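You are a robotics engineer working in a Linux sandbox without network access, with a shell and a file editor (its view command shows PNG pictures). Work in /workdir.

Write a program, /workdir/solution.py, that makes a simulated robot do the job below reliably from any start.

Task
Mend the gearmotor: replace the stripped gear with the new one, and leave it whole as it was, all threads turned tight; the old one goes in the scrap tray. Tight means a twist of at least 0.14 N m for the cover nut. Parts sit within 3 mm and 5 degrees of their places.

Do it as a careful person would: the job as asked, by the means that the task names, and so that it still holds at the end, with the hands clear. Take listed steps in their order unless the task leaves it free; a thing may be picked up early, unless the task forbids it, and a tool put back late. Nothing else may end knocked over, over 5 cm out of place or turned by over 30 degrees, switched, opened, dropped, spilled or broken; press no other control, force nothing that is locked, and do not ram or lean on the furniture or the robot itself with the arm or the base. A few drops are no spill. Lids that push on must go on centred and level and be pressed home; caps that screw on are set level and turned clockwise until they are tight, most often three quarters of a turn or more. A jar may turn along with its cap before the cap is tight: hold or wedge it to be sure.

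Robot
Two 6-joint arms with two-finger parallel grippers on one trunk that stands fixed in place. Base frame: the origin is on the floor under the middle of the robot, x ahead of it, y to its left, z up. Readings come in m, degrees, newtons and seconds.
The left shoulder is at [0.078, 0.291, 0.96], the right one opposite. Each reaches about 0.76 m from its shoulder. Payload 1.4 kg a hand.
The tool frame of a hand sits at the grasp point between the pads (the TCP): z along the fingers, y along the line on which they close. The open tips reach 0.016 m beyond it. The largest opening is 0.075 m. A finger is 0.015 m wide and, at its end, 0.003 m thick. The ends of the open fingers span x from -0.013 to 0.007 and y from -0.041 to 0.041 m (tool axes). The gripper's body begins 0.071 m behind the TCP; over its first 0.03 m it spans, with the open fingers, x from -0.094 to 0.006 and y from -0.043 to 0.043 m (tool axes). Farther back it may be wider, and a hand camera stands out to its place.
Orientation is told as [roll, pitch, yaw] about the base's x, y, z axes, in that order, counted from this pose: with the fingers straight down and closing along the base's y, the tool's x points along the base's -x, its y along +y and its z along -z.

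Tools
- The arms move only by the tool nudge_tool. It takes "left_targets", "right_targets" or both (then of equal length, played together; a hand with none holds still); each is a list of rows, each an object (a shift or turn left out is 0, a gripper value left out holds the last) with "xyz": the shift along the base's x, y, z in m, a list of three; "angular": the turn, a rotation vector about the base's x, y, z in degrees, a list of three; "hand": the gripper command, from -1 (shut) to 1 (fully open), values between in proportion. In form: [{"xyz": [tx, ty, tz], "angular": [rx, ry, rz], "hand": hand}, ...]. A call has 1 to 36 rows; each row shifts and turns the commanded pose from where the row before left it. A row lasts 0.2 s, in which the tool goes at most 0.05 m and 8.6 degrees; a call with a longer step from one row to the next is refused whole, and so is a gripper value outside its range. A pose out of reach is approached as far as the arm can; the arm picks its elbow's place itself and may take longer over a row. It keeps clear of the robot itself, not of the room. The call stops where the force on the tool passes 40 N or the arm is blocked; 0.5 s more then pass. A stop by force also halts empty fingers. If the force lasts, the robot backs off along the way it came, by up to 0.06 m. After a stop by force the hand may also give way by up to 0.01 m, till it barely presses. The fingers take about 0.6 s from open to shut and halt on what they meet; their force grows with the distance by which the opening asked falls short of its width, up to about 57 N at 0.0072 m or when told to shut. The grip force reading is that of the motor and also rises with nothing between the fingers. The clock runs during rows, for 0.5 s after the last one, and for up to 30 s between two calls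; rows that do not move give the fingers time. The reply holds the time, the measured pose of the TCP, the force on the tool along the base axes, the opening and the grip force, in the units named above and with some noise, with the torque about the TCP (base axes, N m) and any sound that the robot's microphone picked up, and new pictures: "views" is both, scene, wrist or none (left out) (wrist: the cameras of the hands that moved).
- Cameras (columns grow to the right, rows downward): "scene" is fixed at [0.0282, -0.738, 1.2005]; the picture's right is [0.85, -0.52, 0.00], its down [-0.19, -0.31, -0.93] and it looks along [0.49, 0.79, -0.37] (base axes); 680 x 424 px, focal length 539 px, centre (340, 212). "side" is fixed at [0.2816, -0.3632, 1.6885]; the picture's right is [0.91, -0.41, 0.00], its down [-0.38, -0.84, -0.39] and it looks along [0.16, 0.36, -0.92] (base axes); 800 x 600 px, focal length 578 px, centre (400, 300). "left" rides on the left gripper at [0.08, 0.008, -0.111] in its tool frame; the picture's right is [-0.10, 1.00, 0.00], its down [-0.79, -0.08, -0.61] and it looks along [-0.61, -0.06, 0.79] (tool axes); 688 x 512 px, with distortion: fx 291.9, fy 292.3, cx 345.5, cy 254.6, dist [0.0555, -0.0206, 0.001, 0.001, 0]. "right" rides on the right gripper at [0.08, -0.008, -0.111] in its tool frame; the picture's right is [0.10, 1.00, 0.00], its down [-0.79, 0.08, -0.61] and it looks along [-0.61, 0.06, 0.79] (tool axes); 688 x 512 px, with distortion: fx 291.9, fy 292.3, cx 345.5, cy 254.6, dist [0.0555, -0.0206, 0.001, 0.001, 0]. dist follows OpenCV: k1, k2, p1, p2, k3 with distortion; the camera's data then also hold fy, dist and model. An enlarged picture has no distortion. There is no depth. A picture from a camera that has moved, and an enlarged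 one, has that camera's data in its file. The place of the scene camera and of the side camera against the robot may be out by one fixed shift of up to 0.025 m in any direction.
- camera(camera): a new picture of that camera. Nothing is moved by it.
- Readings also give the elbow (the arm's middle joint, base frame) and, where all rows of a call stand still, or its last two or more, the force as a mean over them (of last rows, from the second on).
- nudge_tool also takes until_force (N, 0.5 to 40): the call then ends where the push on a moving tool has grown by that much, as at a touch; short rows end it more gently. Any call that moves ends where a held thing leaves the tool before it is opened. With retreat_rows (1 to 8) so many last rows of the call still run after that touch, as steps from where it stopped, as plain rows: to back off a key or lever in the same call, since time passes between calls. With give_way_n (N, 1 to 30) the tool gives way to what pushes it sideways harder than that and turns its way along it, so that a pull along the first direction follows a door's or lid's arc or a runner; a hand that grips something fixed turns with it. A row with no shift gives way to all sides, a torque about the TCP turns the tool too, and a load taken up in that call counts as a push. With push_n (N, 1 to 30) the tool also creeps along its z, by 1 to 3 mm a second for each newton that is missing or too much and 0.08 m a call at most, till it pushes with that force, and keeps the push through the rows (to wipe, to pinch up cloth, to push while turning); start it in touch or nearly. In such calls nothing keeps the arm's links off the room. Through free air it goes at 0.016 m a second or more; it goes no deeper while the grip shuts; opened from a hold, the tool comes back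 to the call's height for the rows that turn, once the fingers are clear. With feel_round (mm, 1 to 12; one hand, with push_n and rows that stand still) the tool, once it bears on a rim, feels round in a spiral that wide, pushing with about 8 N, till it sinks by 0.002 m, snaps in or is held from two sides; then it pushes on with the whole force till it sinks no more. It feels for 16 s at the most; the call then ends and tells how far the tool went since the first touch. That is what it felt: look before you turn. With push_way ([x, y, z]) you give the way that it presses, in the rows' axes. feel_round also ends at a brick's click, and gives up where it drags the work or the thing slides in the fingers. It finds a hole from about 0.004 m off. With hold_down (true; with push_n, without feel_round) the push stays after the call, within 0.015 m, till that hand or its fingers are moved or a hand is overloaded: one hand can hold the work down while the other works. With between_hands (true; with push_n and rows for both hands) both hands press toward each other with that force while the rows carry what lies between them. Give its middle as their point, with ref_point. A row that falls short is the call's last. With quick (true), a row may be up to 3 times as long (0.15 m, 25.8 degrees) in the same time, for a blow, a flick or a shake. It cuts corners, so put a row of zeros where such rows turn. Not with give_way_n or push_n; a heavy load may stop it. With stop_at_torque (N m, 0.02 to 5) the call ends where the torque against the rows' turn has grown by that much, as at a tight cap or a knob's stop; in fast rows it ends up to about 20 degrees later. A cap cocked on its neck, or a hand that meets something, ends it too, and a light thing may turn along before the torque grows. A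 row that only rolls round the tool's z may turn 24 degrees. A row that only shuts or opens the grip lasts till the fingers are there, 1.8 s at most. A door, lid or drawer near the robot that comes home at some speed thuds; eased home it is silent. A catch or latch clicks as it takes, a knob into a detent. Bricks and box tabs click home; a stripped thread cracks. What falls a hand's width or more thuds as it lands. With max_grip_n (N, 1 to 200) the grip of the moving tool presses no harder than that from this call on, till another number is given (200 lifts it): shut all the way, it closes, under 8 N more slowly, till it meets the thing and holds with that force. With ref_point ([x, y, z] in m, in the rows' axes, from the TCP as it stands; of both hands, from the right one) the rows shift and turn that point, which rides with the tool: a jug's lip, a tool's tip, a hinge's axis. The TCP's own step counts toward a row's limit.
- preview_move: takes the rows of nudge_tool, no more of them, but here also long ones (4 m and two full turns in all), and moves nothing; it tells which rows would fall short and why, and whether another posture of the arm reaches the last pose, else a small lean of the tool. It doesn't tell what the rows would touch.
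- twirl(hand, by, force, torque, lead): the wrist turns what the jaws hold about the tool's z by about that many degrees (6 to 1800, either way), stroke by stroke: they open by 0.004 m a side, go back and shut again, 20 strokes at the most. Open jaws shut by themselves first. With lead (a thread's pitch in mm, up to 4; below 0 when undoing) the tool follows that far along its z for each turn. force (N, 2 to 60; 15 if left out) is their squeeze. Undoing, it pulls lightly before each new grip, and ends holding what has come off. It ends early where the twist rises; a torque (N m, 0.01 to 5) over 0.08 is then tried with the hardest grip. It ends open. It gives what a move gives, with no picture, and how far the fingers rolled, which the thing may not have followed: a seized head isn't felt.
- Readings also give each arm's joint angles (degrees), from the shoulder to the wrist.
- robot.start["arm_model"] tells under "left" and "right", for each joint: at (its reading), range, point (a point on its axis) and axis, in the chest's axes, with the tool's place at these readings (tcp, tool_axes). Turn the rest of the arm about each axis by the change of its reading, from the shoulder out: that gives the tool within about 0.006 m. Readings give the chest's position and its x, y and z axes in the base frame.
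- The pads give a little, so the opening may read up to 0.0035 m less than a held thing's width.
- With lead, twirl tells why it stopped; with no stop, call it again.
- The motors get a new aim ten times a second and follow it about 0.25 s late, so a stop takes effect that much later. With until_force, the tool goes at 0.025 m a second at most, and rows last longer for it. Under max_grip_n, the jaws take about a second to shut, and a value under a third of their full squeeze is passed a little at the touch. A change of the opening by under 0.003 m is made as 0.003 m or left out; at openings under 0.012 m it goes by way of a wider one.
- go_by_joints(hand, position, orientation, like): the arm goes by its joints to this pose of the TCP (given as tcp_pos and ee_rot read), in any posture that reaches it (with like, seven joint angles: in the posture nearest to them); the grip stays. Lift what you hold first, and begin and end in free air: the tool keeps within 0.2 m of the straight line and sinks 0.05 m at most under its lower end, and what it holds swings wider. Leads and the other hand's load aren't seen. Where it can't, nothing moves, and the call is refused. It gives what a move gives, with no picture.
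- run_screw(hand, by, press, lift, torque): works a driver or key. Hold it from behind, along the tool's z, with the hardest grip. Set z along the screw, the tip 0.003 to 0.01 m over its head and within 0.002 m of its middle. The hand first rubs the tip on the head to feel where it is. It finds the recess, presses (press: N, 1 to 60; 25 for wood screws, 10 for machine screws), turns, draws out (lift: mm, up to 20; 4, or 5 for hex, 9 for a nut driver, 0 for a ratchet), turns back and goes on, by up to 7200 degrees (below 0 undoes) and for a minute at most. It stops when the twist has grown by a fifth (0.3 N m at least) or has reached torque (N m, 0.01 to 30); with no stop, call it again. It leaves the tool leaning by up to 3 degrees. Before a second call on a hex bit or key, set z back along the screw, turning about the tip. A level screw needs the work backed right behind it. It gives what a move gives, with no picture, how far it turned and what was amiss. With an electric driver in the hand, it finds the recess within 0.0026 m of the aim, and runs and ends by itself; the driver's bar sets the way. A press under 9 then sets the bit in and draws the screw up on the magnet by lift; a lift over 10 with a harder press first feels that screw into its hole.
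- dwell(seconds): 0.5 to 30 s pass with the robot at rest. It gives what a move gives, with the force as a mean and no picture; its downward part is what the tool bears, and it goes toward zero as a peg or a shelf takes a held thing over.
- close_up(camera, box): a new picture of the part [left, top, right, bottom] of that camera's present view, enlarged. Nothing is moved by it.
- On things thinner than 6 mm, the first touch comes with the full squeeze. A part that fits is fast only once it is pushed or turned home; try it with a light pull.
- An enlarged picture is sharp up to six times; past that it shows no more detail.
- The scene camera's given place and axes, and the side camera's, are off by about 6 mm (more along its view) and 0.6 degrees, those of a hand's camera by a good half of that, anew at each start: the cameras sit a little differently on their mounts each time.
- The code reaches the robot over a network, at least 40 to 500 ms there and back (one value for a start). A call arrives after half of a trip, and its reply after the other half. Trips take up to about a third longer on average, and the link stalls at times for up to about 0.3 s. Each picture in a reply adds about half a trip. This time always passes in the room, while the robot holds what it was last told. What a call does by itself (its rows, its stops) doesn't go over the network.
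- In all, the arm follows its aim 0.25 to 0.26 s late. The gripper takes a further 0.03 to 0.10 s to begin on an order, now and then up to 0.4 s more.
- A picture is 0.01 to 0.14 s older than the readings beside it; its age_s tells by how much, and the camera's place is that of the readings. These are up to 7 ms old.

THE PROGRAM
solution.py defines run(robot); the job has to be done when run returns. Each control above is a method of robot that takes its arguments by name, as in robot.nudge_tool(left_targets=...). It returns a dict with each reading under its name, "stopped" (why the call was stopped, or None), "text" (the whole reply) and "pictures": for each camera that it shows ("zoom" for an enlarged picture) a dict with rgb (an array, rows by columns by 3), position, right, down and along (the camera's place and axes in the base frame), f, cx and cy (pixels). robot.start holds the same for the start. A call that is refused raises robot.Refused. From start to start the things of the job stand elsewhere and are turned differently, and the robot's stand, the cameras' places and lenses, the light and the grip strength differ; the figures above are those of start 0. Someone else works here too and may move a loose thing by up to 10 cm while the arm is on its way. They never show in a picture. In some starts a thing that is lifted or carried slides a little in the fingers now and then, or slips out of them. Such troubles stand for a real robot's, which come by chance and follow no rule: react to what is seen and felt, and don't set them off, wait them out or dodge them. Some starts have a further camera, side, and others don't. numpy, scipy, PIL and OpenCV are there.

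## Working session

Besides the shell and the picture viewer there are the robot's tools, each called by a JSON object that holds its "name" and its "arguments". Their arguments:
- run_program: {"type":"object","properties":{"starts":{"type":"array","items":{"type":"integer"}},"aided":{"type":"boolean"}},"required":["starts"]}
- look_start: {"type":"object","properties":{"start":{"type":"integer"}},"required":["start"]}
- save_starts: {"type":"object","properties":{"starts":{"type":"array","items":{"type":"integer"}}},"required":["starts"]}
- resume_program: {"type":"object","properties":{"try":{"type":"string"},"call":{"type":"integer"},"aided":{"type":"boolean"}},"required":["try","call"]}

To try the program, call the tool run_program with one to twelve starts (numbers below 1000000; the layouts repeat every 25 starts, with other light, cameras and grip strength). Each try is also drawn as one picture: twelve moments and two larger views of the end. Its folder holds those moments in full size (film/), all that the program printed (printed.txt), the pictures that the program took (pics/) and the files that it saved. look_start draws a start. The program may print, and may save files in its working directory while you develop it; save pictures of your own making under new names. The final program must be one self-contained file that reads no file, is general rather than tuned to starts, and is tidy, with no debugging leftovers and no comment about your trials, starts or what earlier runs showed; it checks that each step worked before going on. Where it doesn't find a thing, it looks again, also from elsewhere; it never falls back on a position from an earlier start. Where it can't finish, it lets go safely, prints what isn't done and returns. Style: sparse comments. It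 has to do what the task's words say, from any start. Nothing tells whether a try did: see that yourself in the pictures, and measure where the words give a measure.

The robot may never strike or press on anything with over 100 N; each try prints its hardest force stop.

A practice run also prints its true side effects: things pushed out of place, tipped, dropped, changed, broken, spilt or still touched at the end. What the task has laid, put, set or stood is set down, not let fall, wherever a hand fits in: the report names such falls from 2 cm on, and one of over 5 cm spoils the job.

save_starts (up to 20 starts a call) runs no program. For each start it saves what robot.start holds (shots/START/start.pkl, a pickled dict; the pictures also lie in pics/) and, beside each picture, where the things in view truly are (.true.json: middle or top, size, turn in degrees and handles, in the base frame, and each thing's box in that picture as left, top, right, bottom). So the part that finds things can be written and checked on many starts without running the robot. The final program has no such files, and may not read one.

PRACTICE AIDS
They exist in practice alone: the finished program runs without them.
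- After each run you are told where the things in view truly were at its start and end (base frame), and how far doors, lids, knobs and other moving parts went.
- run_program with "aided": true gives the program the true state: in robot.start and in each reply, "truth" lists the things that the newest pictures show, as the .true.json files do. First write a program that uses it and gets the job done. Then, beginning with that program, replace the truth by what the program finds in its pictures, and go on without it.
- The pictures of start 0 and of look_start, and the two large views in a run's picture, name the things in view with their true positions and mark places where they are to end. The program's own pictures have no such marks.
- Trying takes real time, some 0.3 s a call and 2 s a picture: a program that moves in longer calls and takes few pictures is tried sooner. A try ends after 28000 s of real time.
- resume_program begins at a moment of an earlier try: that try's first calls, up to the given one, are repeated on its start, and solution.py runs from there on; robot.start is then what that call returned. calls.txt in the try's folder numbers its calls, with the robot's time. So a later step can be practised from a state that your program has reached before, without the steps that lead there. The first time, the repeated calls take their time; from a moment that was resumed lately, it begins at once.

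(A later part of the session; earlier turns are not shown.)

```bash
cd /workdir; for d in runs/061_*; do echo "== $d: $(cat $d/printed.txt | tr '\n' '|' | cut -c1-400)"; done; cat dev/hands.py
```

```text
== runs/061_start375: 
== runs/061_start376: 
== runs/061_start377: Trouble: stopped in row 12 (left hand): the held thing left the tool; the commanded pose is now the measured one.|
== runs/061_start378: Trouble: the first nut is not where it was.|Trouble: the second nut is not where it was.|
== runs/061_start379: 
== runs/061_start380: 
== runs/061_start386: 
== runs/061_start389: 
== runs/061_start391: 
== runs/061_start392: 
== runs/061_start394: 
== runs/061_start398: 
from scene import *
# ---------------------------------------------------------------- handling

CRUISE = BENCH + 128
PITCHES = (-35, -25, -12, 0, 15, 30, 45)
CANTS = (0, -5, 5, -10, 10, -15, 15)
LOOKOUTS = ((-38, 330), (-15, 400, 215), (15, 330), (50, 270), (25, 250))
FAR_LOOKOUTS = ((0, 400, 38), (10, 460, 32), (25, 380, 30), (-15, 340, 42))


def turned(T, heading):
    """The pose of a round part, spun about its own axis to a heading."""
    return pose(T[:3, 3], swing(Z, T[:3, 2]) @ rot(Z * heading))


class Hands:
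    """Moving the arms about, and finding, taking and setting down parts. A hold is a part's pose in the hand."""

    def __init__(self, robot):
        self.robot, self.scene = robot, Scene()
        self.arms, self.busy = [Arm(robot, 'left'), Arm(robot, 'right')], None

    def st(self, arm, tag):  # dev
        P = apply(inv(self.scene.motor), arm.tips if arm.held is None else arm.load[:3, 3]) if self.scene.motor is not None else ''  # dev
        print(f'{arm.reply["time"]:7.1f}', arm.side[0], tag, P, 'w', round(arm.width, 1), 'F', arm.force, 'T', arm.torque, arm.reply.get('sound') or '')  # dev

    @property
    def ready(self):
        return [arm for arm in self.arms if arm.anchored]

    def lookout(self, arm, azimuth, reach=290.0, height=245.0, pitch=8.0):
        azimuth *= np.sign(arm.chain.base[1])
        return hand_at(arm.chain.base * [1, 1, 0] + rot(Z * azimuth) @ [reach, 0, BENCH + height], azimuth, pitch)

    def aloft(self, arm, T):
        """The pose, raised till the fingers and their load pass over the motor."""
        lowest = apply(T, TIP)[2] if arm.held is None else apply(T @ arm.hold, arm.held.points)[:, 2].min()
        return shifted(T, Z * max(0.0, CRUISE - lowest))

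    def use(self, arm):
        """Only one arm is at work; the other one waits at its last lookout."""
        if self.busy not in (None, arm):
            self.travel(self.busy, self.lookout(self.busy, *LOOKOUTS[-1]), 200, exact=False)
        self.busy = arm

    def travel(self, arm, T, speed=150.0, opening=None, exact=True):
        """Go up, over and down to a pose."""
        start, (T, *last) = arm.tool, arm.glide(T) if exact else [T]
        if norm((T - start)[:2, 3]) < 8 and norm(turn_of(T[:3, :3] @ start[:3, :3].T)) < 8:
            steps = arm.line(start, T, speed / 2)
        else:
            up, over = self.aloft(arm, start), self.aloft(arm, T)
            steps = arm.line(start, up, speed / 2) + [up] * int(up[2, 3] > start[2, 3] + 5) + arm.sweep(up, over, speed)
            if over[2, 3] > T[2, 3] + 1:
                steps += [over] + arm.line(over, T, speed / 2)
        if opening is not None:
            steps[len(steps) // 2] = (steps[len(steps) // 2], opening)
        arm.follow(steps + last, rest=int(not exact))
        arm.trim()

    # Choosing how to hold

    def holds(self, part):
        return [inv(hand_at(Z * (part.height + 5 * np.sin(np.radians(pitch))), heading, pitch))
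                for pitch in (0, 10, 20, 30, 40) for heading in ((0, 180) if part is self.scene.cover else (0,))]

    def way(self, arm, part, T, hold, cants=(0,)):
        """The best turn for a part at T in this hold, with a mark that is negative if it won't do."""
        scene, facing = self.scene, yaw_of(self.scene.back)
        points, best = None, (-9.0, T)
        headings = facing + np.arange(-165, 181, 15)
        if part.fallen:  # across the arm, where the wrist can lean far to either side
            headings = yaw_of(T[:3, 3] - arm.chain.base) + np.array([-100, -85, -70, 70, 85, 100])
        turns = [T] if part is scene.cover else [turned(T, heading) for heading in headings]
        for turn, cant in itertools.product(turns, cants):
            G = turn @ part.canted(cant)
            H = G @ inv(hold)
            high = shifted(H, Z * max(0.0, CRUISE - T[2, 3]))
            slack = min(arm.slack(H), arm.slack(high) + 5)
            if slack < 1:
                continue
            points = scene.obstacles(T[:3, 3], [part]) if points is None else points
            clear = min(hand_clearance(H, part.width + 11, points), hand_clearance(high, part.width + 11, points) - 5)
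            hidden = scene.hidden(part, T, shifted(H, 15 * Z) @ arm.camera)
            askance = abs(wrap(yaw_of(-H[:3, 0]) - facing)) / 300 + angle_between(H[:3, 2], -Z) / 200
            cramped = max(0.0, 1 - hand_clearance(H, part.width + 11, STAND_POINTS) / 25)
            mark = min(slack / 16, 1) + min(clear / 8, 1) - askance - (hidden + cramped) / 2 - abs(cant) / 30
            best = max(best, (mark if clear > 1 else min(mark, 0) + clear - 1.5, G), key=rank)
        return best

    def stroke(self, arm, nut, hold, margin=4.0):
        """The longest range of headings through which a nut can be turned on its stud."""
        T = self.scene.motor @ nut.home
        points, runs = self.scene.obstacles(T[:3, 3], self.scene.nuts + [self.scene.cover]), [[0]]
        headings = yaw_of(T[:3, 3] - arm.chain.base) + np.arange(-140, 141, 5)
        poses = [turned(T, heading) @ inv(hold) for heading in headings]
        good = [min(arm.slack(H), arm.slack(shifted(H, 25 * Z)) + 5) > margin and hand_clearance(H, 30, points) > 5
                for H in poses]
        runs += [[heading for _, heading in run] for fine, run in itertools.groupby(zip(good, headings), rank) if fine]
        run = max(runs, key=len)
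        return run[0], run[-1]

    def mark(self, arm, part, T, hold, cants):
        if part in self.scene.nuts and T[2, 3] > BENCH + POST_TOP:
            low, high = self.stroke(arm, part, hold, 9.0)
            return (high - low - 30 - 1.5 * angle_between(hold[2, :3], -Z)) / 100
        return self.way(arm, part, T, hold, cants)[0]

    def choose(self, part, places, arms=None, cants=(0,)):
        """The mark, arm and hold that serve best at all the places."""
        options = [(min(self.mark(arm, part, T, hold, cants) for T in places), arm, hold)
                   for arm in arms or self.ready for hold in self.holds(part)]
        print('   choose', part.name, ' '.join(f'{a.side[0]}{angle_between(h[2, :3], -Z):.0f}:{m:.2f}' for m, a, h in options if m > -0.3))  # dev
        return max(options, key=lambda option: option[0] + 0.15 * (option[1] is self.busy and option[0] > 0))

    def spot(self, part, holds, near):
        """A free place on the bench that each (arm, hold) can serve, or None."""
        scene = self.scene
        taken = ~scene.mat
        for other in scene.parts:
            for T in (other.berth, None if other.seated else other.T):
                if T is not None and other is not part:
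                    taken = taken | scene.footprint(other, T)
        room = scene.gaps(taken)
        long = part is scene.cover
        cells = scene.cells[::3, ::3][room[::3, ::3] > (14 if long else part.radius) + 20]
        cost = norm(cells[:, :2] - near[:2], axis=1) + 2 * np.maximum(0, (cells - scene.motor[:3, 3]) @ scene.back)
        best = (np.inf, None)
        for k in np.argsort(cost)[:1500]:
            for turn in (0, -30, 30, -60, 60, 90) if long else (0,):
                T = pose(cells[k], rot(Z * turn) @ scene.motor[:3, :3])
                price = cost[k] + abs(turn)
                if price > best[0]:
                    continue
                under = np.rint((apply(T, part.points)[:, :2] - scene.cells[0, 0, :2]) / scene.CELL).astype(int)
                if room[tuple(np.clip(under, 0, np.array(room.shape) - 1).T)].min() > 16:
                    mark = min(self.way(arm, part, T, hold)[0] for arm, hold in holds)
                    if mark > 0:
                        best = min(best, (price + 250 * (2 - mark), T), key=rank)
            if cost[k] + 40 > best[0]:
                break
        return best[1]

    # Looking

    def close_view(self, arm, part, T):
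        middle, field = apply(T, Z * part.middle), np.clip(6 * part.radius - 15, 55, 115)
        return arm.look(middle, np.clip(norm(middle - arm.eye()[:3, 3]) / field, 1.3, 4))

    def look(self, arm, part, T):
        """A close and a whole view of a part's place. They also correct the arm by the motor."""
        views = [arm.look(), self.close_view(arm, part, T)]
        if arm.held is not self.scene.cover:  # it hides the motor
            self.scene.fix(arm, views)
        self.shot(arm, ('held ' if arm.held is part else 'over ') + part.name, views)  # dev
        return views if part.radius > 50 else views[::-1]

    def shot(self, arm, tag, views):  # dev
        keep_shot(self, arm, tag, views)  # dev

    def check_place(self, arm, part, close):
        """See that a loose part is where it is thought to be, and correct that. A close hand shades its colour."""
        scene = self.scene
        views = self.look(arm, part, scene.where(part))
        if part.seated or scene.hidden(part, part.T, arm.eye()) > 0.6:
            return
        spread = (3, 3, 1.5, 1, 1, 2) if close else (5, 5, 2, 1, 1, 4)
        mark, T = scene.recognise(arm, views, part, part.T, spread, part.dropped or not part.square)
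        if mark < 0.42 or not (close and mark > 0.6 or scene.tinted(arm, views[0], part, T)):
            part.decoys.append(part.T[:3, 3])
            part.lose(part.T)
            raise Trouble(f'the {part.name} is not where it was')
        if angle_between(T[:3, 2], part.T[:3, 2]) > 22:
            self.locate(part, T)
            raise Trouble(f'the {part.name} lies otherwise than it seemed')
        part.T = T

    def check_hold(self, arm, pushed=False):
        """See how the part lies in the fingers. A push may have tipped it, but only a clear view can tell."""
        part = arm.held
        views = self.look(arm, part, arm.load)
        for spread, need in (((2, 2, 1.5, 1, 3 if pushed else 1, 2), 0.7), ((2, 2, 1.5, 0.3, 0.3, 2), 0.35),
                             ((0.2 * part.radius + 2, 3, 4, 6, 8, 3), 0.5)):
            mark, T = self.scene.sight(arm, views, part, arm.load, spread)
            if mark > need:
                arm.hold = inv(arm.tool) @ T
                return
        raise Trouble(f'the {part.name} has shifted in the fingers')

    def check_seat(self, arm, part):
        """See that a part that was let go sits right down in its place."""
        home = self.scene.motor @ part.home
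        mark, part.rise = self.scene.on_pin(arm, self.look(arm, part, home), part)
        print('   seat', round(mark, 2), round(part.rise, 1))  # dev
        if mark < 0.35:
            part.lose(home, True)
            raise Trouble(f'the {part.name} is not in its place')
        if not part.at_home:
            raise Trouble(f'the {part.name} stands too high')
        part.rise = 0.0

    def spy(self, arm, view, part, present=False):
        """The mark and pose of the best likeness of a loose part in a view. A present view can be enlarged."""
        scene = self.scene
        patches = scene.patches(arm, view, part)[:3]
        if present and part is not scene.tray:
            patches += scene.patches(arm, view, part, DECK)[:1]
        spread = (12, 12, 1.5, 1, 1, 8) if part is scene.tray else (4, 4, 3, 5, 5, 5)
        fits = [(0.0, None)]
        for _, T in patches:
            if sum(norm(T[:3, 3] - decoy) < 12 for decoy in part.decoys) < 2:
                views = [self.close_view(arm, part, T), view] if present and part.radius < 50 else [view]
                mark, T = scene.recognise(arm, views, part, T, spread, True)
                fits.append((mark * scene.tinted(arm, views[0], part, T), T))
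        return max(fits, key=rank)

    def vantage(self, point):
        """An arm and a pose from which its camera looks down on a point as steeply as it can, or None."""
        options = []
        for arm, turn, lean in itertools.product(self.ready, (0, -40, 40, -75, 75), (8, 25)):
            out = rot(Z * yaw_of(point - arm.chain.base))
            R = out @ rot(-Y * lean) @ hand_turn(turn, 0)
            for short in range(-60, 300, 30):
                eye = np.r_[point[:2], BENCH + 300] - out @ (X * short + rot(Z * turn) @ X * 90)
                T = pose(eye - R @ arm.camera[:3, 3], R)
                column, row = arm.whole.project(apply(inv(T @ arm.camera), point)) / arm.whole.size
                fine = abs(column - 0.5) < 0.35 and 0.14 < row < 0.4 and arm.slack(T) > 2 and arm.joints_for(T)[2] < 120
                if fine and hand_clearance(T, 75, self.scene.obstacles(T[:3, 3])) > 20:
                    options.append((norm((eye - point)[:2]) + abs(turn) / 4 + 50 * (arm is not self.busy), arm, T))
        return min(options, key=rank)[1:] if options else None

    def inspect(self, point):
        """Look down on a point, and bring the chart up to date. Returns the arm and its view, or None."""
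        vantage = self.vantage(point)
        if vantage is None:
            return None
        arm, T = vantage
        self.use(arm)
        self.travel(arm, T, 200, exact=False)
        view = arm.look()
        self.scene.fix(arm, [view])
        self.scene.chart(view, arm.eye(view))
        self.scene.raise_terrain()
        self.shot(arm, 'search new gear', [view, view])  # dev
        return arm, view

    def find(self, part):
        """Search for a part, from where it was last seen outward."""
        scene = self.scene
        last = scene.motor[:3, 3] + 70 * scene.back if part.last is None else part.last[:3, 3]
        points = [apply(scene.motor, X * u) + behind * scene.back
                  for u in range(-260, 521, 130) for behind in (70, -110, -240)]
        points = [last] + sorted(points, key=lambda point: norm(point - last))
        for count, point in enumerate(2 * points):
            if count == len(points):
                part.decoys, part.dropped = [], True
            try:
                seen = self.inspect(point)
            except Trouble:
                continue
            if seen is None:
                continue
            arm, view = seen
            mark, T = self.spy(arm, view, part, True)
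            if point is last and part.home is not None and norm((last - apply(scene.motor, part.home[:3, 3]))[:2]) < 12:
                seated, rise = scene.on_pin(arm, [self.close_view(arm, part, scene.motor @ part.home), view], part)
                if seated > max(mark, 0.55):
                    part.seated, part.square, part.fallen = True, True, False
                    part.rise = min(rise, THREAD_START) if part in scene.nuts else rise
                    return
            if mark > 0.55:
                self.locate(part, T)
                return
        raise Lost(f'the {part.name} is nowhere to be seen')

    def locate(self, part, T):
        tilt = angle_between(T[:3, 2], Z)
        part.square, part.fallen = part is self.scene.tray or tilt < 4 and T[2, 3] < BENCH + 3, tilt > 35
        part.T = pose([*T[:2, 3], BENCH], rot(Z * yaw_of(T[:3, 0]))) if part.square else T
        self.scene.low |= self.scene.footprint(part, T, 8)
        self.scene.raise_terrain()
        print('   found', part.name, apply(inv(self.scene.motor), T[:3, 3]), 'tilt', round(angle_between(T[:3, 2], Z), 1))  # dev

    def survey(self):
        """Find the motor, the new gear and the tray, calibrate the arms and chart the bench."""
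        scene, views = self.scene, {arm: [] for arm in self.arms}
        for arm in self.arms:
            arm.go(shifted(arm.tool, Z * max(0.0, BENCH + 220 - arm.tips[2])), 100)
            self.travel(arm, self.lookout(arm, *LOOKOUTS[-1]), 200, 75, exact=False)
        for arm in self.arms:
            close = []
            for lookout in LOOKOUTS:
                self.travel(arm, self.lookout(arm, *lookout), 220, exact=False)
                views[arm].append(arm.look())
                close.append(arm.look(apply(arm.tool, 8 * Z), 2.6))
            arm.calibrate(close)
            scene.anchor(arm, views[arm])
            print('   anchor', arm.side, arm.anchored, arm.camera[:3, 3])  # dev
        for (turn, reach, pitch), arm in itertools.product(FAR_LOOKOUTS, self.arms):
            if not arm.anchored:
                base = arm.chain.base
                azimuth = -30 if scene.motor is None else yaw_of(scene.motor[:3, 3] - base) * np.sign(base[1])
                self.use(arm)
                self.travel(arm, self.lookout(arm, max(azimuth + turn, -55), reach, 225, pitch), 200, exact=False)
                views[arm].append(arm.look())
                scene.anchor(arm, views[arm][-1:])
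                print('   anchor', arm.side, arm.anchored)  # dev
        if scene.motor is None:
            raise Lost('the gearmotor is nowhere to be seen')
        seen = [(arm, view) for arm in self.ready for view in views[arm]]
        for arm, view in seen:
            scene.fix(arm, [view])
        for arm, view in seen:
            scene.chart(view, arm.eye(view))
        scene.raise_terrain()
        print('motor', scene.motor[:3, 3], yaw_of(scene.motor[:3, 0]))  # dev
        seen += filter(None, [self.inspect(apply(scene.motor, X * u) + 70 * scene.back) for u in (-60, 60)])
        for part in (scene.tray, scene.new):
            mark, T = max((self.spy(arm, view, part) for arm, view in seen), key=rank)
            if mark > 0.55:
                self.locate(part, T)
            else:
                self.find(part)

    # Taking and setting down

    def take(self, arm, part, hold, cants=(0,)):
        def facing(T):
            return T if part is self.scene.cover else turned(T, yaw_of(G[:3, 0]))

        G = self.way(arm, part, self.scene.where(part), hold, cants)[1]
        grasp = inv(facing(self.scene.where(part))) @ G @ inv(hold)
        self.seize(arm, part, hold, lambda T: facing(T) @ grasp)

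    def seize(self, arm, part, hold, grasp):
        """Close in on a part and lift it. The grasp gives the hand's pose for the part's, which each look corrects."""
        def over(height):
            return shifted(grasp(self.scene.where(part)), Z * height)

        self.use(arm)
        self.travel(arm, self.aloft(arm, over(25)), opening=part.width + 11, exact=False)
        self.check_place(arm, part, False)
        arm.place(over(20), 9, 80)
        self.check_place(arm, part, True)
        arm.place(over(0))
        self.st(arm, 'at ' + part.name)  # dev
        arm.follow([0.0])
        self.st(arm, 'gripped')  # dev
        self.lift(arm, part, over(0) @ hold)

    def confirm(self, arm, part):
        """Shut fingers that don't hold the part leave its place in doubt."""
        if not arm.grips(part):
            part.lose(self.scene.where(part), True)
            raise Trouble(f'the fingers missed the {part.name}')

    def lift(self, arm, part, T):
        """Raise the gripped part from its pose, straight up while it is on a pin."""
        self.confirm(arm, part)
        arm.held, arm.hold = part, inv(arm.tool) @ T
        if part.square and part.T is not None:
            part.former = part.T
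        guided, part.seated, part.T, part.rise, part.decoys = part.seated, False, None, 0.0, []
        start = arm.tool
        if guided:
            arm.go(shifted(start, Z * (part.entry + 5)), 25)
            self.st(arm, 'drawn')  # dev
        arm.go(self.aloft(arm, start), 60)

    def hover(self, arm, T):
        """Carry the load to over a pose, and look."""
        self.travel(arm, self.aloft(arm, self.way(arm, arm.held, T, arm.hold)[1] @ inv(arm.hold)), exact=False)
        view = arm.look()
        self.scene.fix(arm, [view])
        self.shot(arm, 'hover ' + arm.held.name, [view, view])  # dev
        return view

    def set_down(self, arm, T):
        """Lower the load till what lies under it takes it over."""
        part = arm.held
        G = self.way(arm, part, T, arm.hold)[1]
        self.travel(arm, shifted(G, 8 * Z) @ inv(arm.hold))
        for depth in (5, 9, 13, 17):
            arm.go(shifted(G, -depth * Z) @ inv(arm.hold), 20)
            self.st(arm, f'down {depth}')  # dev
            if arm.load[2, 3] > G[2, 3] - depth + 2:
                break
        part.T, part.square, part.berth = pose([*arm.load[:2, 3], G[2, 3]], G[:3, :3]), True, None
        arm.open(part.width + 11)
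        arm.go(shifted(arm.tool, 30 * Z))
        if part.fallen:
            part.lose(part.T, True)

    def put_aside(self, arm, holds, near):
        """Set the load on a free place or, failing that, where it lay before."""
        part, scene = arm.held, self.scene
        for _ in range(4):
            T, part.berth = self.spot(part, holds, near) if part.berth is None else part.berth, None
            if T is None or scene.still_bare(arm, self.hover(arm, T), scene.footprint(part, T, 8)):
                break
        if T is None and part.former is None:
            raise Trouble(f'there is no free place for the {part.name}')
        self.set_down(arm, part.former if T is None else T)

    # Standing a fallen part up

    def astride(self, part, heading, pitch, T):
        """The hand's pose across the girth of a part at T, as deep as the bench allows."""
        H = pose(apply(T, part.core), hand_turn(heading, pitch)) @ pose(5 * Z - TIP)
        return shifted(H, Z * max(0.0, BENCH + 2 - apply(H, HAND_POINTS)[:, 2].min()))

    def turn_over(self, part):
        """Take a fallen part with the hand leaning one way, and set it down leaning the other way."""
        T, options = part.T, []
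        points, level = self.scene.obstacles(T[:3, 3], [part]), angle_between(T[:3, 2], -Z) < 15
        for arm, turn, pitch in itertools.product(self.ready, range(0, 360, 20 if level else 180), PITCHES):
            heading = yaw_of(T[:3, 2]) + turn
            H = self.astride(part, heading, pitch, T)
            slack = min(arm.slack(H), arm.slack(self.aloft(arm, H)) + 5, 15)
            if slack > 2 and hand_clearance(H, part.width + 11, points) > 2:
                for then in PITCHES:
                    end = hand_at(0, 0, then)
                    G = end @ inv(H) @ T
                    lowest = np.vstack([apply(G, part.points), apply(end, HAND_POINTS)])[:, 2].min()
                    hold = inv(end) @ pose([*apply(G, part.core)[:2], lowest])
                    cost = angle_between(G[:3, 2], Z) + (abs(pitch) + abs(then)) / 20 - slack / 3
                    cost += self.flip_cost(angle_between(G[:3, 2], Z))  # dev
                    options.append((cost, arm, then, hold, functools.partial(self.astride, part, heading, pitch)))
        tried = set()
        for _, arm, then, hold, grasp in sorted(options, key=rank):
            if (arm, then) not in tried:
                tried.add((arm, then))
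                part.berth = self.spot(part, [(arm, hold)], T[:3, 3])
                if part.berth is not None:
                    print('   turn over', arm.side, 'tilt', round(angle_between(T[:3, 2], Z)), 'heading, pitch', np.round(grasp.args[1:]), 'then', then, 'cost', round(_), apply(inv(self.scene.motor), part.berth[:3, 3]))  # dev
                    self.seize(arm, part, hold, grasp)
                    return self.put_aside(arm, [(arm, hold)], T[:3, 3])
        part.lose(T)
        raise Trouble(f'the fallen {part.name} can\'t be reached')

    def flip_cost(self, tilt):  # dev
        return 0  # dev


from keep import keep_shot  # dev
```

```bash
cd /workdir; cat dev/job.py
```

```text
from hands import *
# ---------------------------------------------------------------- the job

NUT_OPENING = 29.0
SNUG, TIGHT, HARD, FIRM = 0.1, 0.19, 0.24, 0.34  # twists in N m, beyond that of the empty hand


def spiral(radius, pitch=1.0, step=0.9):
    points, angle = [], 4.0
    while pitch * angle < 2 * np.pi * radius:
        r = pitch * angle / (2 * np.pi)
        points.append(rot(Z * np.degrees(angle)) @ X * r)
        angle += min(step / r, 1.0)
    return points


class Job(Hands):
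    """Fitting parts, turning nuts, and the order of it all."""

    def mount(self, arm):
        """Thread the held gear or cover onto its pin and lower it onto its seat."""
        part, scene = arm.held, self.scene
        G, entry = self.way(arm, part, scene.motor @ part.home, arm.hold)[1], part.entry

        def at(height, aside=0.0, turn=0.0):
            return shifted(G, Z * height + aside) @ pose(part.bore, rot(Z * turn)) @ pose(-part.bore) @ inv(arm.hold)

        def height():
            return (apply(arm.load, part.bore) - G[:3, 3])[2]

        def push(aside=0.0):
            """Try for the pin. Where the part goes on, the pin is."""
            steps = arm.glide(at(entry - 0.5, aside), 4.5)
            steps += [at(entry - depth, aside) for depth in (3, 5, 7)]
            arm.follow(arm.line(arm.tool, steps[0], 50) + steps[1:])
            self.st(arm, f'pushed {height() - entry:.1f}')  # dev
            entered = height() < entry - 4.5
            G[:3, 3] += entered * aside
            return entered

        def seek(radius):
            if part is scene.cover:  # the loose shaft would sway along with a sliding cover
                return any(push(rot(Z * way) @ X * (radius - 1)) for way in (0, 120, 240, 60, 180, 300))
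            arm.follow([at(entry - 4.5, aside) for aside in spiral(radius)] + [at(entry - 4.5), at(entry - 7)])
            self.st(arm, f'spiral {height() - entry:.1f}')  # dev
            return height() < entry - 4.5

        def waggle(level, swings):
            """Press to under a level, turning to and fro and drawing lengthwise, till the part sinks that far."""
            aside = np.zeros(3)
            for by, along in ((0, 0), *swings):
                time = np.linspace(-1, 1, 60 * bool(by))
                steps = [at(level, aside + along * t * scene.motor[:3, 0], by * np.sin(4 * np.pi * t)) for t in time]
                arm.follow(arm.line(arm.tool, at(level, aside), 20) + steps + [at(level, aside), at(level - 3, aside)])
                self.st(arm, f'waggle {level:.1f} by {by}: {height():.1f}')  # dev
                if height() < max(level + 0.5, 4):
                    return
                if by and part is scene.cover:  # the soft arm slides outward as it presses
                    aside -= 0.8 * scene.back * (scene.back @ (apply(arm.load, part.bore) - apply(G, part.bore)))
            raise Trouble(f'the {part.name} would not go down')

        if part is scene.cover:  # the last look at the motor has to be from beside it
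            self.travel(arm, at(entry + 25, -60 * scene.back))
            scene.fix(arm, [arm.look()])
        self.travel(arm, at(entry + 11))
        for radius in (0, 3, 4, 4, 5):
            if radius > 3:
                arm.place(at(entry + 9), 9)
            if radius != 3:
                self.check_hold(arm, radius > 0)
            if push() or radius and seek(radius):
                break
            if not radius:  # the touch tells the part's true height, and so its distance from the camera
                sight = arm.hold[:3, 3] - arm.camera[:3, 3]
                arm.hold = shifted(arm.hold, sight * 0.7 * np.clip(entry - height(), -3, 3) / (arm.tool[2, :3] @ sight))
        else:
            raise Trouble(f'the {part.name} would not go onto its pin')
        if part is scene.cover:  # it may come to rest on both studs, then on one
            for level in (STUD_TOP - POST_TOP - 4, 3, -1):
                waggle(level, ((1.5, 3), (2, -5), (2.5, 6), (3.5, -5)))
        else:
            waggle(-1, ((6, 2.5), (10, -2.5)))
        part.seated = True
        arm.open(part.width + 11)
        arm.go(shifted(arm.tool, 22 * Z))
        self.check_seat(arm, part)

    # Nuts

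    def at_nut(self, nut, hold, heading, rise):
        return shifted(turned(self.scene.motor @ nut.home, heading), Z * rise) @ inv(hold)

    def arc(self, arm, nut, hold, end, rise, lead=0.0, step=18.0):
        """Steps round a stud, from the hand's present heading to another one. They ease in and out."""
        out = yaw_of(arm.tips - arm.chain.base)
        by = end - out - wrap(yaw_of((arm.tool @ hold)[:3, 0]) - out)

        def at(share):
            return self.at_nut(nut, hold, end - (1 - share) * by, rise + lead * share * by / 360)

        shares = np.linspace(0, 1, 25)
        travel = np.abs(np.diff([arm.joints_for(at(share)) for share in shares], axis=0))
        rows = np.cumsum([0, *(travel / [6, 4, 7, 9, 12, step]).max(1) + 1e-6])
        time = np.linspace(0, 1, int(rows[-1]) + 2)[1:]
        eased = 0.3 * time + 0.35 * (1 - np.cos(np.pi * time))
        return [at(share) for share in np.interp(eased, rows / rows[-1], shares)]

    def circle(self, arm, nut, hold, rise, ends):
        """Come over a stud and look at the motor from the middle and both ends of the stroke."""
        self.use(arm)
        self.travel(arm, self.at_nut(nut, hold, np.mean(self.stroke(arm, nut, hold)), rise), exact=False,
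                    opening=NUT_OPENING if arm.held is None else None)
        self.scene.fix(arm, [arm.look()])
        for end in ends:
            arm.follow(self.arc(arm, nut, hold, self.stroke(arm, nut, hold)[end], rise), quick=True)
            self.scene.fix(arm, [arm.look()])
        low, high = self.stroke(arm, nut, hold)
        print('   stroke', arm.side, round(angle_between(hold[2, :3], -Z)), round(low), round(high))  # dev
        if high - low < 40:
            raise Trouble(f'the {nut.name} is out of reach')
        return low, high

    def regrip(self, arm, nut, hold, heading):
        steps = self.arc(arm, nut, hold, heading, nut.rise)
        arm.follow([NUT_OPENING] + steps + [shifted(steps[-1], 0.2 * Z), 0.0], quick=True, rest=0)
        self.confirm(arm, nut)
        arm.command[2, 3] -= 0.5 * arm.miss(steps[-1])[2]  # keeps the fingers from creeping up or down the nut

    def comes_off(self, arm, nut, hold, heading):
        """Pull lightly on the gripped nut."""
        down, before = self.at_nut(nut, hold, heading, nut.rise), arm.tips[2]
        arm.go(shifted(down, Z * (15 - arm.miss(down)[2])), 45)
        self.st(arm, f'pulled, rose by {arm.tips[2] - before:.1f}')  # dev
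        self.confirm(arm, nut)
        if arm.tips[2] > before + 4.5:
            return True
        arm.go(down, 75, rest=0)
        return False

    def unscrew(self, arm, nut, hold):
        low, high = self.circle(arm, nut, hold, 25, (1, 0))
        arm.place(self.at_nut(nut, hold, low, nut.rise))
        for _ in range(int(3600 / (high - low))):
            self.regrip(arm, nut, hold, low)
            arm.follow(self.arc(arm, nut, hold, high, nut.rise, THREAD), quick=True, rest=0)
            nut.rise = min(nut.rise + THREAD * (high - low) / 360, THREAD_START)
            self.st(arm, f'rise {nut.rise:.2f}')  # dev
            if nut.rise > THREAD_START - THREAD and self.comes_off(arm, nut, hold, high):
                nut.seated = False
                return self.lift(arm, nut, arm.tool @ hold)
        raise Trouble(f'the {nut.name} would not come off')

    def start_nut(self, arm):
        """Set the held nut on its stud and turn it till the thread holds it."""
        nut = arm.held
        low, high = self.circle(arm, nut, arm.hold, nut.entry + 13, (1, 0))
        begin = min(high, (low + high) / 2 + 20)
        end = max(low, begin - 90)
        for attempt, radius in enumerate((0, 0, 2.5, 3)):
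            steps = self.arc(arm, nut, arm.hold, begin, nut.entry + 10)
            arm.follow(steps + arm.glide(steps[-1])[1:], quick=True, rest=0)
            self.check_hold(arm, attempt > 0)
            arm.place(self.at_nut(nut, arm.hold, begin, nut.entry + 3), 1.0, tries=2)
            self.st(arm, 'over stud')  # dev
            steps = arm.glide(self.at_nut(nut, arm.hold, begin, nut.entry - 0.5), 4.5)
            steps += [shifted(steps[-1], -depth * Z) for depth in (2.5, 4.5, 6)]
            steps += [shifted(steps[-1], aside) for aside in spiral(radius)] + steps[-1:]
            arm.follow(arm.line(arm.tool, steps[0], 50) + steps[1:])
            self.st(arm, f'pushed {radius}')  # dev
            arm.follow(self.arc(arm, nut, arm.hold, end, nut.entry - 6.5, step=15), quick=True)
            self.st(arm, 'turned')  # dev
            nut.rise = THREAD_START - THREAD * (begin - end) / 360
            if not self.comes_off(arm, nut, arm.hold, end):
                nut.seated, arm.held = True, None
                return low, high
        raise Trouble(f'the {nut.name} would not take its thread')

    def run_down(self, arm, nut, hold, low, high):
        """Turn a started nut down, stroke by stroke, till it is tight."""
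        resists = nut.rise <= 0
        for _ in range(int(4000 / (high - low))):
            twist = self.nip(arm, nut, hold, low, high) if resists or nut.rise <= -0.5 else 0.0
            if twist > TIGHT:
                arm.open(NUT_OPENING)
                arm.go(shifted(arm.tool, 25 * Z))
                return self.check_seat(arm, nut)
            if twist < SNUG:
                self.regrip(arm, nut, hold, high)
                steps = self.arc(arm, nut, hold, low, nut.rise - 0.5, THREAD, 18 if nut.rise > 1.5 else 12)
                try:
                    arm.follow(steps, quick=True, rest=0, stop_at_torque=SNUG)
                    nut.rise, resists = max(nut.rise - THREAD * (high - low) / 360, -0.5), arm.torque[2] > 0.15
                except Trouble:
                    resists = True
                self.st(arm, f'rise {nut.rise:.2f} {resists}')  # dev
        raise Trouble(f'the {nut.name} would not come tight')

    def nip(self, arm, nut, hold, low, high):
        """Turn the nut on in small steps, till it is firm, the fingers slip on it, or it proves loose.
        Returns the highest twist that it took."""
        def creep(heading):
            arm.follow([self.at_nut(nut, hold, heading + left, nut.rise) for left in (2.5, 0)], rest=2)
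            return arm.torque[2]

        hold = hold @ pose(-4 * hold[2, 0] * X)  # leaning fingers have to reach well past the stud, or they work off
        begin = min(high, (low + high) / 2 + 45)
        arm.open(NUT_OPENING)
        arm.follow(self.arc(arm, nut, hold, begin, nut.rise), quick=True, rest=0)
        idle = np.mean([creep(begin - step) for step in (5, 10, 15)])
        arm.follow([0.0], rest=0)
        self.confirm(arm, nut)
        width, twists, peaks = arm.width, [0.0], [0.0]
        for heading in np.arange(begin - 20, low - 1, -5)[:18]:
            try:
                twists.append(creep(heading) - idle)
            except Trouble:
                print('   nip ended by a stop')  # dev
                break
            peaks.append(max(peaks[-1], np.mean(twists[-2:])))
            self.st(arm, f'   nip {heading:.0f} idle {idle:.2f} twist {twists[-1]:.2f}')  # dev
            slipped = sum(peak > HARD for peak in peaks) > 5 or arm.width < width - 0.9
            if peaks[-1] > FIRM or slipped or len(peaks) > 4 and peaks[-1] < SNUG / 2:
                break
        return peaks[-1]

    # The steps. Each can be begun again from wherever its part has got to.

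    def best(self, part, T):
        mark, arm, hold = self.choose(part, [T])
        if mark <= 0:
            raise Trouble(f'the {part.name} can\'t be reached')
        return arm, hold

    def stage(self, part, goal):
        """Set a part on a free place from which it can be taken to a goal."""
        def merit(pair):
            (mark, arm, _), (next_mark, next_arm, _) = pair
            return mark + next_mark + 0.6 * (arm is next_arm) + 0.2 * (arm is self.busy)

        T = self.scene.where(part)
        cants = (0,) if part.seated or self.choose(part, [T])[0] > 0.5 else CANTS
        here = [self.choose(part, [T], [arm], cants) for arm in self.ready]
        there = [self.choose(part, [goal], [arm]) for arm in self.ready]
        for first, second in sorted(itertools.product(here, there), key=merit, reverse=True):
            holds = [first[1:], second[1:]]
            berth = self.spot(part, holds, goal[:3, 3]) if min(first[0], second[0]) > 0 else None
            if berth is not None:
                part.berth = berth
                if part.seated and part in self.scene.nuts:
                    self.unscrew(first[1], part, first[2])
                else:
                    self.take(first[1], part, first[2], cants)
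                return self.put_aside(first[1], holds, goal[:3, 3])
        if not part.seated:
            part.lose(T)
        raise Trouble(f'the {part.name} can\'t be brought within reach')

    def fetch(self, part, goal):
        """Take a part in a hold that also serves at the goal."""
        mark, arm, hold = self.choose(part, [self.scene.where(part), goal])
        if not part.square or mark < max(0.01, self.choose(part, [goal])[0] / 2):
            self.stage(part, goal)
            _, arm, hold = self.choose(part, [part.T, goal])
        self.take(arm, part, hold)
        return arm, hold

    def remove(self, part):
        if part.seated or not part.square:
            self.stage(part, self.scene.motor @ part.home)

    def scrapped(self, part):
        tray, T = self.scene.tray.T, self.scene.where(part)
        return part is self.scene.old and tray is not None and (np.abs((inv(tray) @ T)[:3, 3]) < [55, 40, 30]).all()

    def in_tray(self, mark):
        """A place on the tray's floor: its middle, unless another one gets a better mark."""
        places = [self.scene.tray.T @ pose([u, v, 4]) for u in (0, -25, 25) for v in (0, -12, 12)]
        return max(places, key=lambda T: min(mark(T), 0.8))

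    def scrap(self, part):
        scene, tray = self.scene, self.scene.tray
        if tray.T is None:
            self.find(tray)
        if self.scrapped(part) and (part.fallen or self.choose(part, [part.T])[0] <= 0):
            return
        place = self.in_tray(lambda T: self.choose(part, [T])[0])
        arm, _ = self.fetch(part, place)
        for _ in range(2):
            mark, T = self.spy(arm, self.hover(arm, place), tray)
            print('   tray', round(mark, 2), None if T is None else untwist(inv(tray.T) @ T))  # dev
            if mark < 0.42:
                tray.lose(tray.T)
                raise Trouble('the scrap tray is not where it was')
            moved = norm((T - tray.T)[:3, 3])
            self.locate(tray, T)
            place = self.in_tray(lambda T: self.way(arm, part, T, arm.hold)[0])
            if self.way(arm, part, place, arm.hold)[0] <= 0:
                raise Trouble('the scrap tray is out of reach')
            if moved < 20:
                break
        self.set_down(arm, place)
        mark, part.T = scene.sight(arm, self.look(arm, part, place), part, part.T, (3, 3, 2, 1, 1, 1))
        if mark < 0.35:
            part.lose(place, True)
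            self.find(part)
        if not self.scrapped(part):
            raise Trouble(f'the {part.name} is not in the tray')

    def refit(self, part):
        if not part.at_home:
            self.mount(self.fetch(part, self.scene.motor @ part.home)[0])

    def fasten(self, nut):
        home = self.scene.motor @ nut.home
        if nut.seated:
            arm, hold = self.best(nut, home)
            low, high = self.circle(arm, nut, hold, 25, (0, 1))
            arm.place(self.at_nut(nut, hold, high, nut.rise))
        else:
            arm, hold = self.fetch(nut, home)
            low, high = self.start_nut(arm)
        self.run_down(arm, nut, hold, low, high)

    def recover(self, part):
        """Get the hand clear after a mishap, and the part into a known place."""
        arm = self.busy
        if arm.held is not None and not arm.grips(part):
            part.lose(arm.load, True)
            arm.held = None
        if arm.held is None:
            arm.open(max(arm.width, part.width + 11))
        arm.go(self.aloft(arm, shifted(arm.tool, 20 * Z)), 40)
        if arm.held is not None:
            self.put_aside(arm, [(arm, arm.hold)], arm.load[:3, 3])
        if self.scene.where(part) is None:
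            self.find(part)

    def insist(self, step, part):
        print(f'== {step.__name__} {part.name} at {self.busy and self.busy.reply["time"]}')  # dev
        for attempt in range(12):
            try:
                if attempt:
                    self.recover(part)
                if not part.fallen or self.scrapped(part):
                    return step(part)
                self.turn_over(part)
            except Trouble as trouble:
                print(f'Trouble: {trouble}.')
        raise Lost(f'the {part.name} could not be dealt with')

    def plan(self):
        """The nuts are tightened in turns, as each can slacken the other."""
        scene = self.scene
        return ([(self.remove, part) for part in (*scene.nuts, scene.cover, *scene.gears[::-1])]
                + [(self.scrap, scene.old)]
                + [(self.refit, part) for part in (scene.new, *scene.gears, scene.cover)]
                + [(self.fasten, nut) for nut in 4 * scene.nuts])

    def prepare(self):
        self.survey()
        motor, lid, old = self.scene.motor, self.scene.cover, self.scene.old
        # Keep room for the long cover, and a place where the hands can pass a gear to each other.
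        lid.berth = self.spot(lid, [self.best(lid, motor @ lid.home)], motor[:3, 3])
        old.berth = self.spot(old, [(arm, self.holds(old)[2]) for arm in self.ready], motor[:3, 3])

    def withdraw(self):
        """Set down whatever is held, and take the hand away."""
        arm = self.busy
        if arm is not None:
            if arm.held is not None and arm.grips(arm.held):
                self.put_aside(arm, [(arm, arm.hold)], arm.load[:3, 3])
            arm.open(max(arm.width, NUT_OPENING))
            self.use(None)


def run(robot):
    job = Job(robot)
    todo = job.plan()
    try:
        job.prepare()
        while todo:
            job.insist(*todo[0])
            todo.pop(0)
    except (Lost, Trouble, robot.Refused) as trouble:
        undone = dict.fromkeys(f'{step.__name__} the {part.name}' for step, part in todo)
        print(f'Stopped: {trouble}. Not done:', ', '.join(undone))
    try:
        job.withdraw()
    except (Trouble, robot.Refused) as trouble:
        print(f'The hand is not clear: {trouble}.')
```

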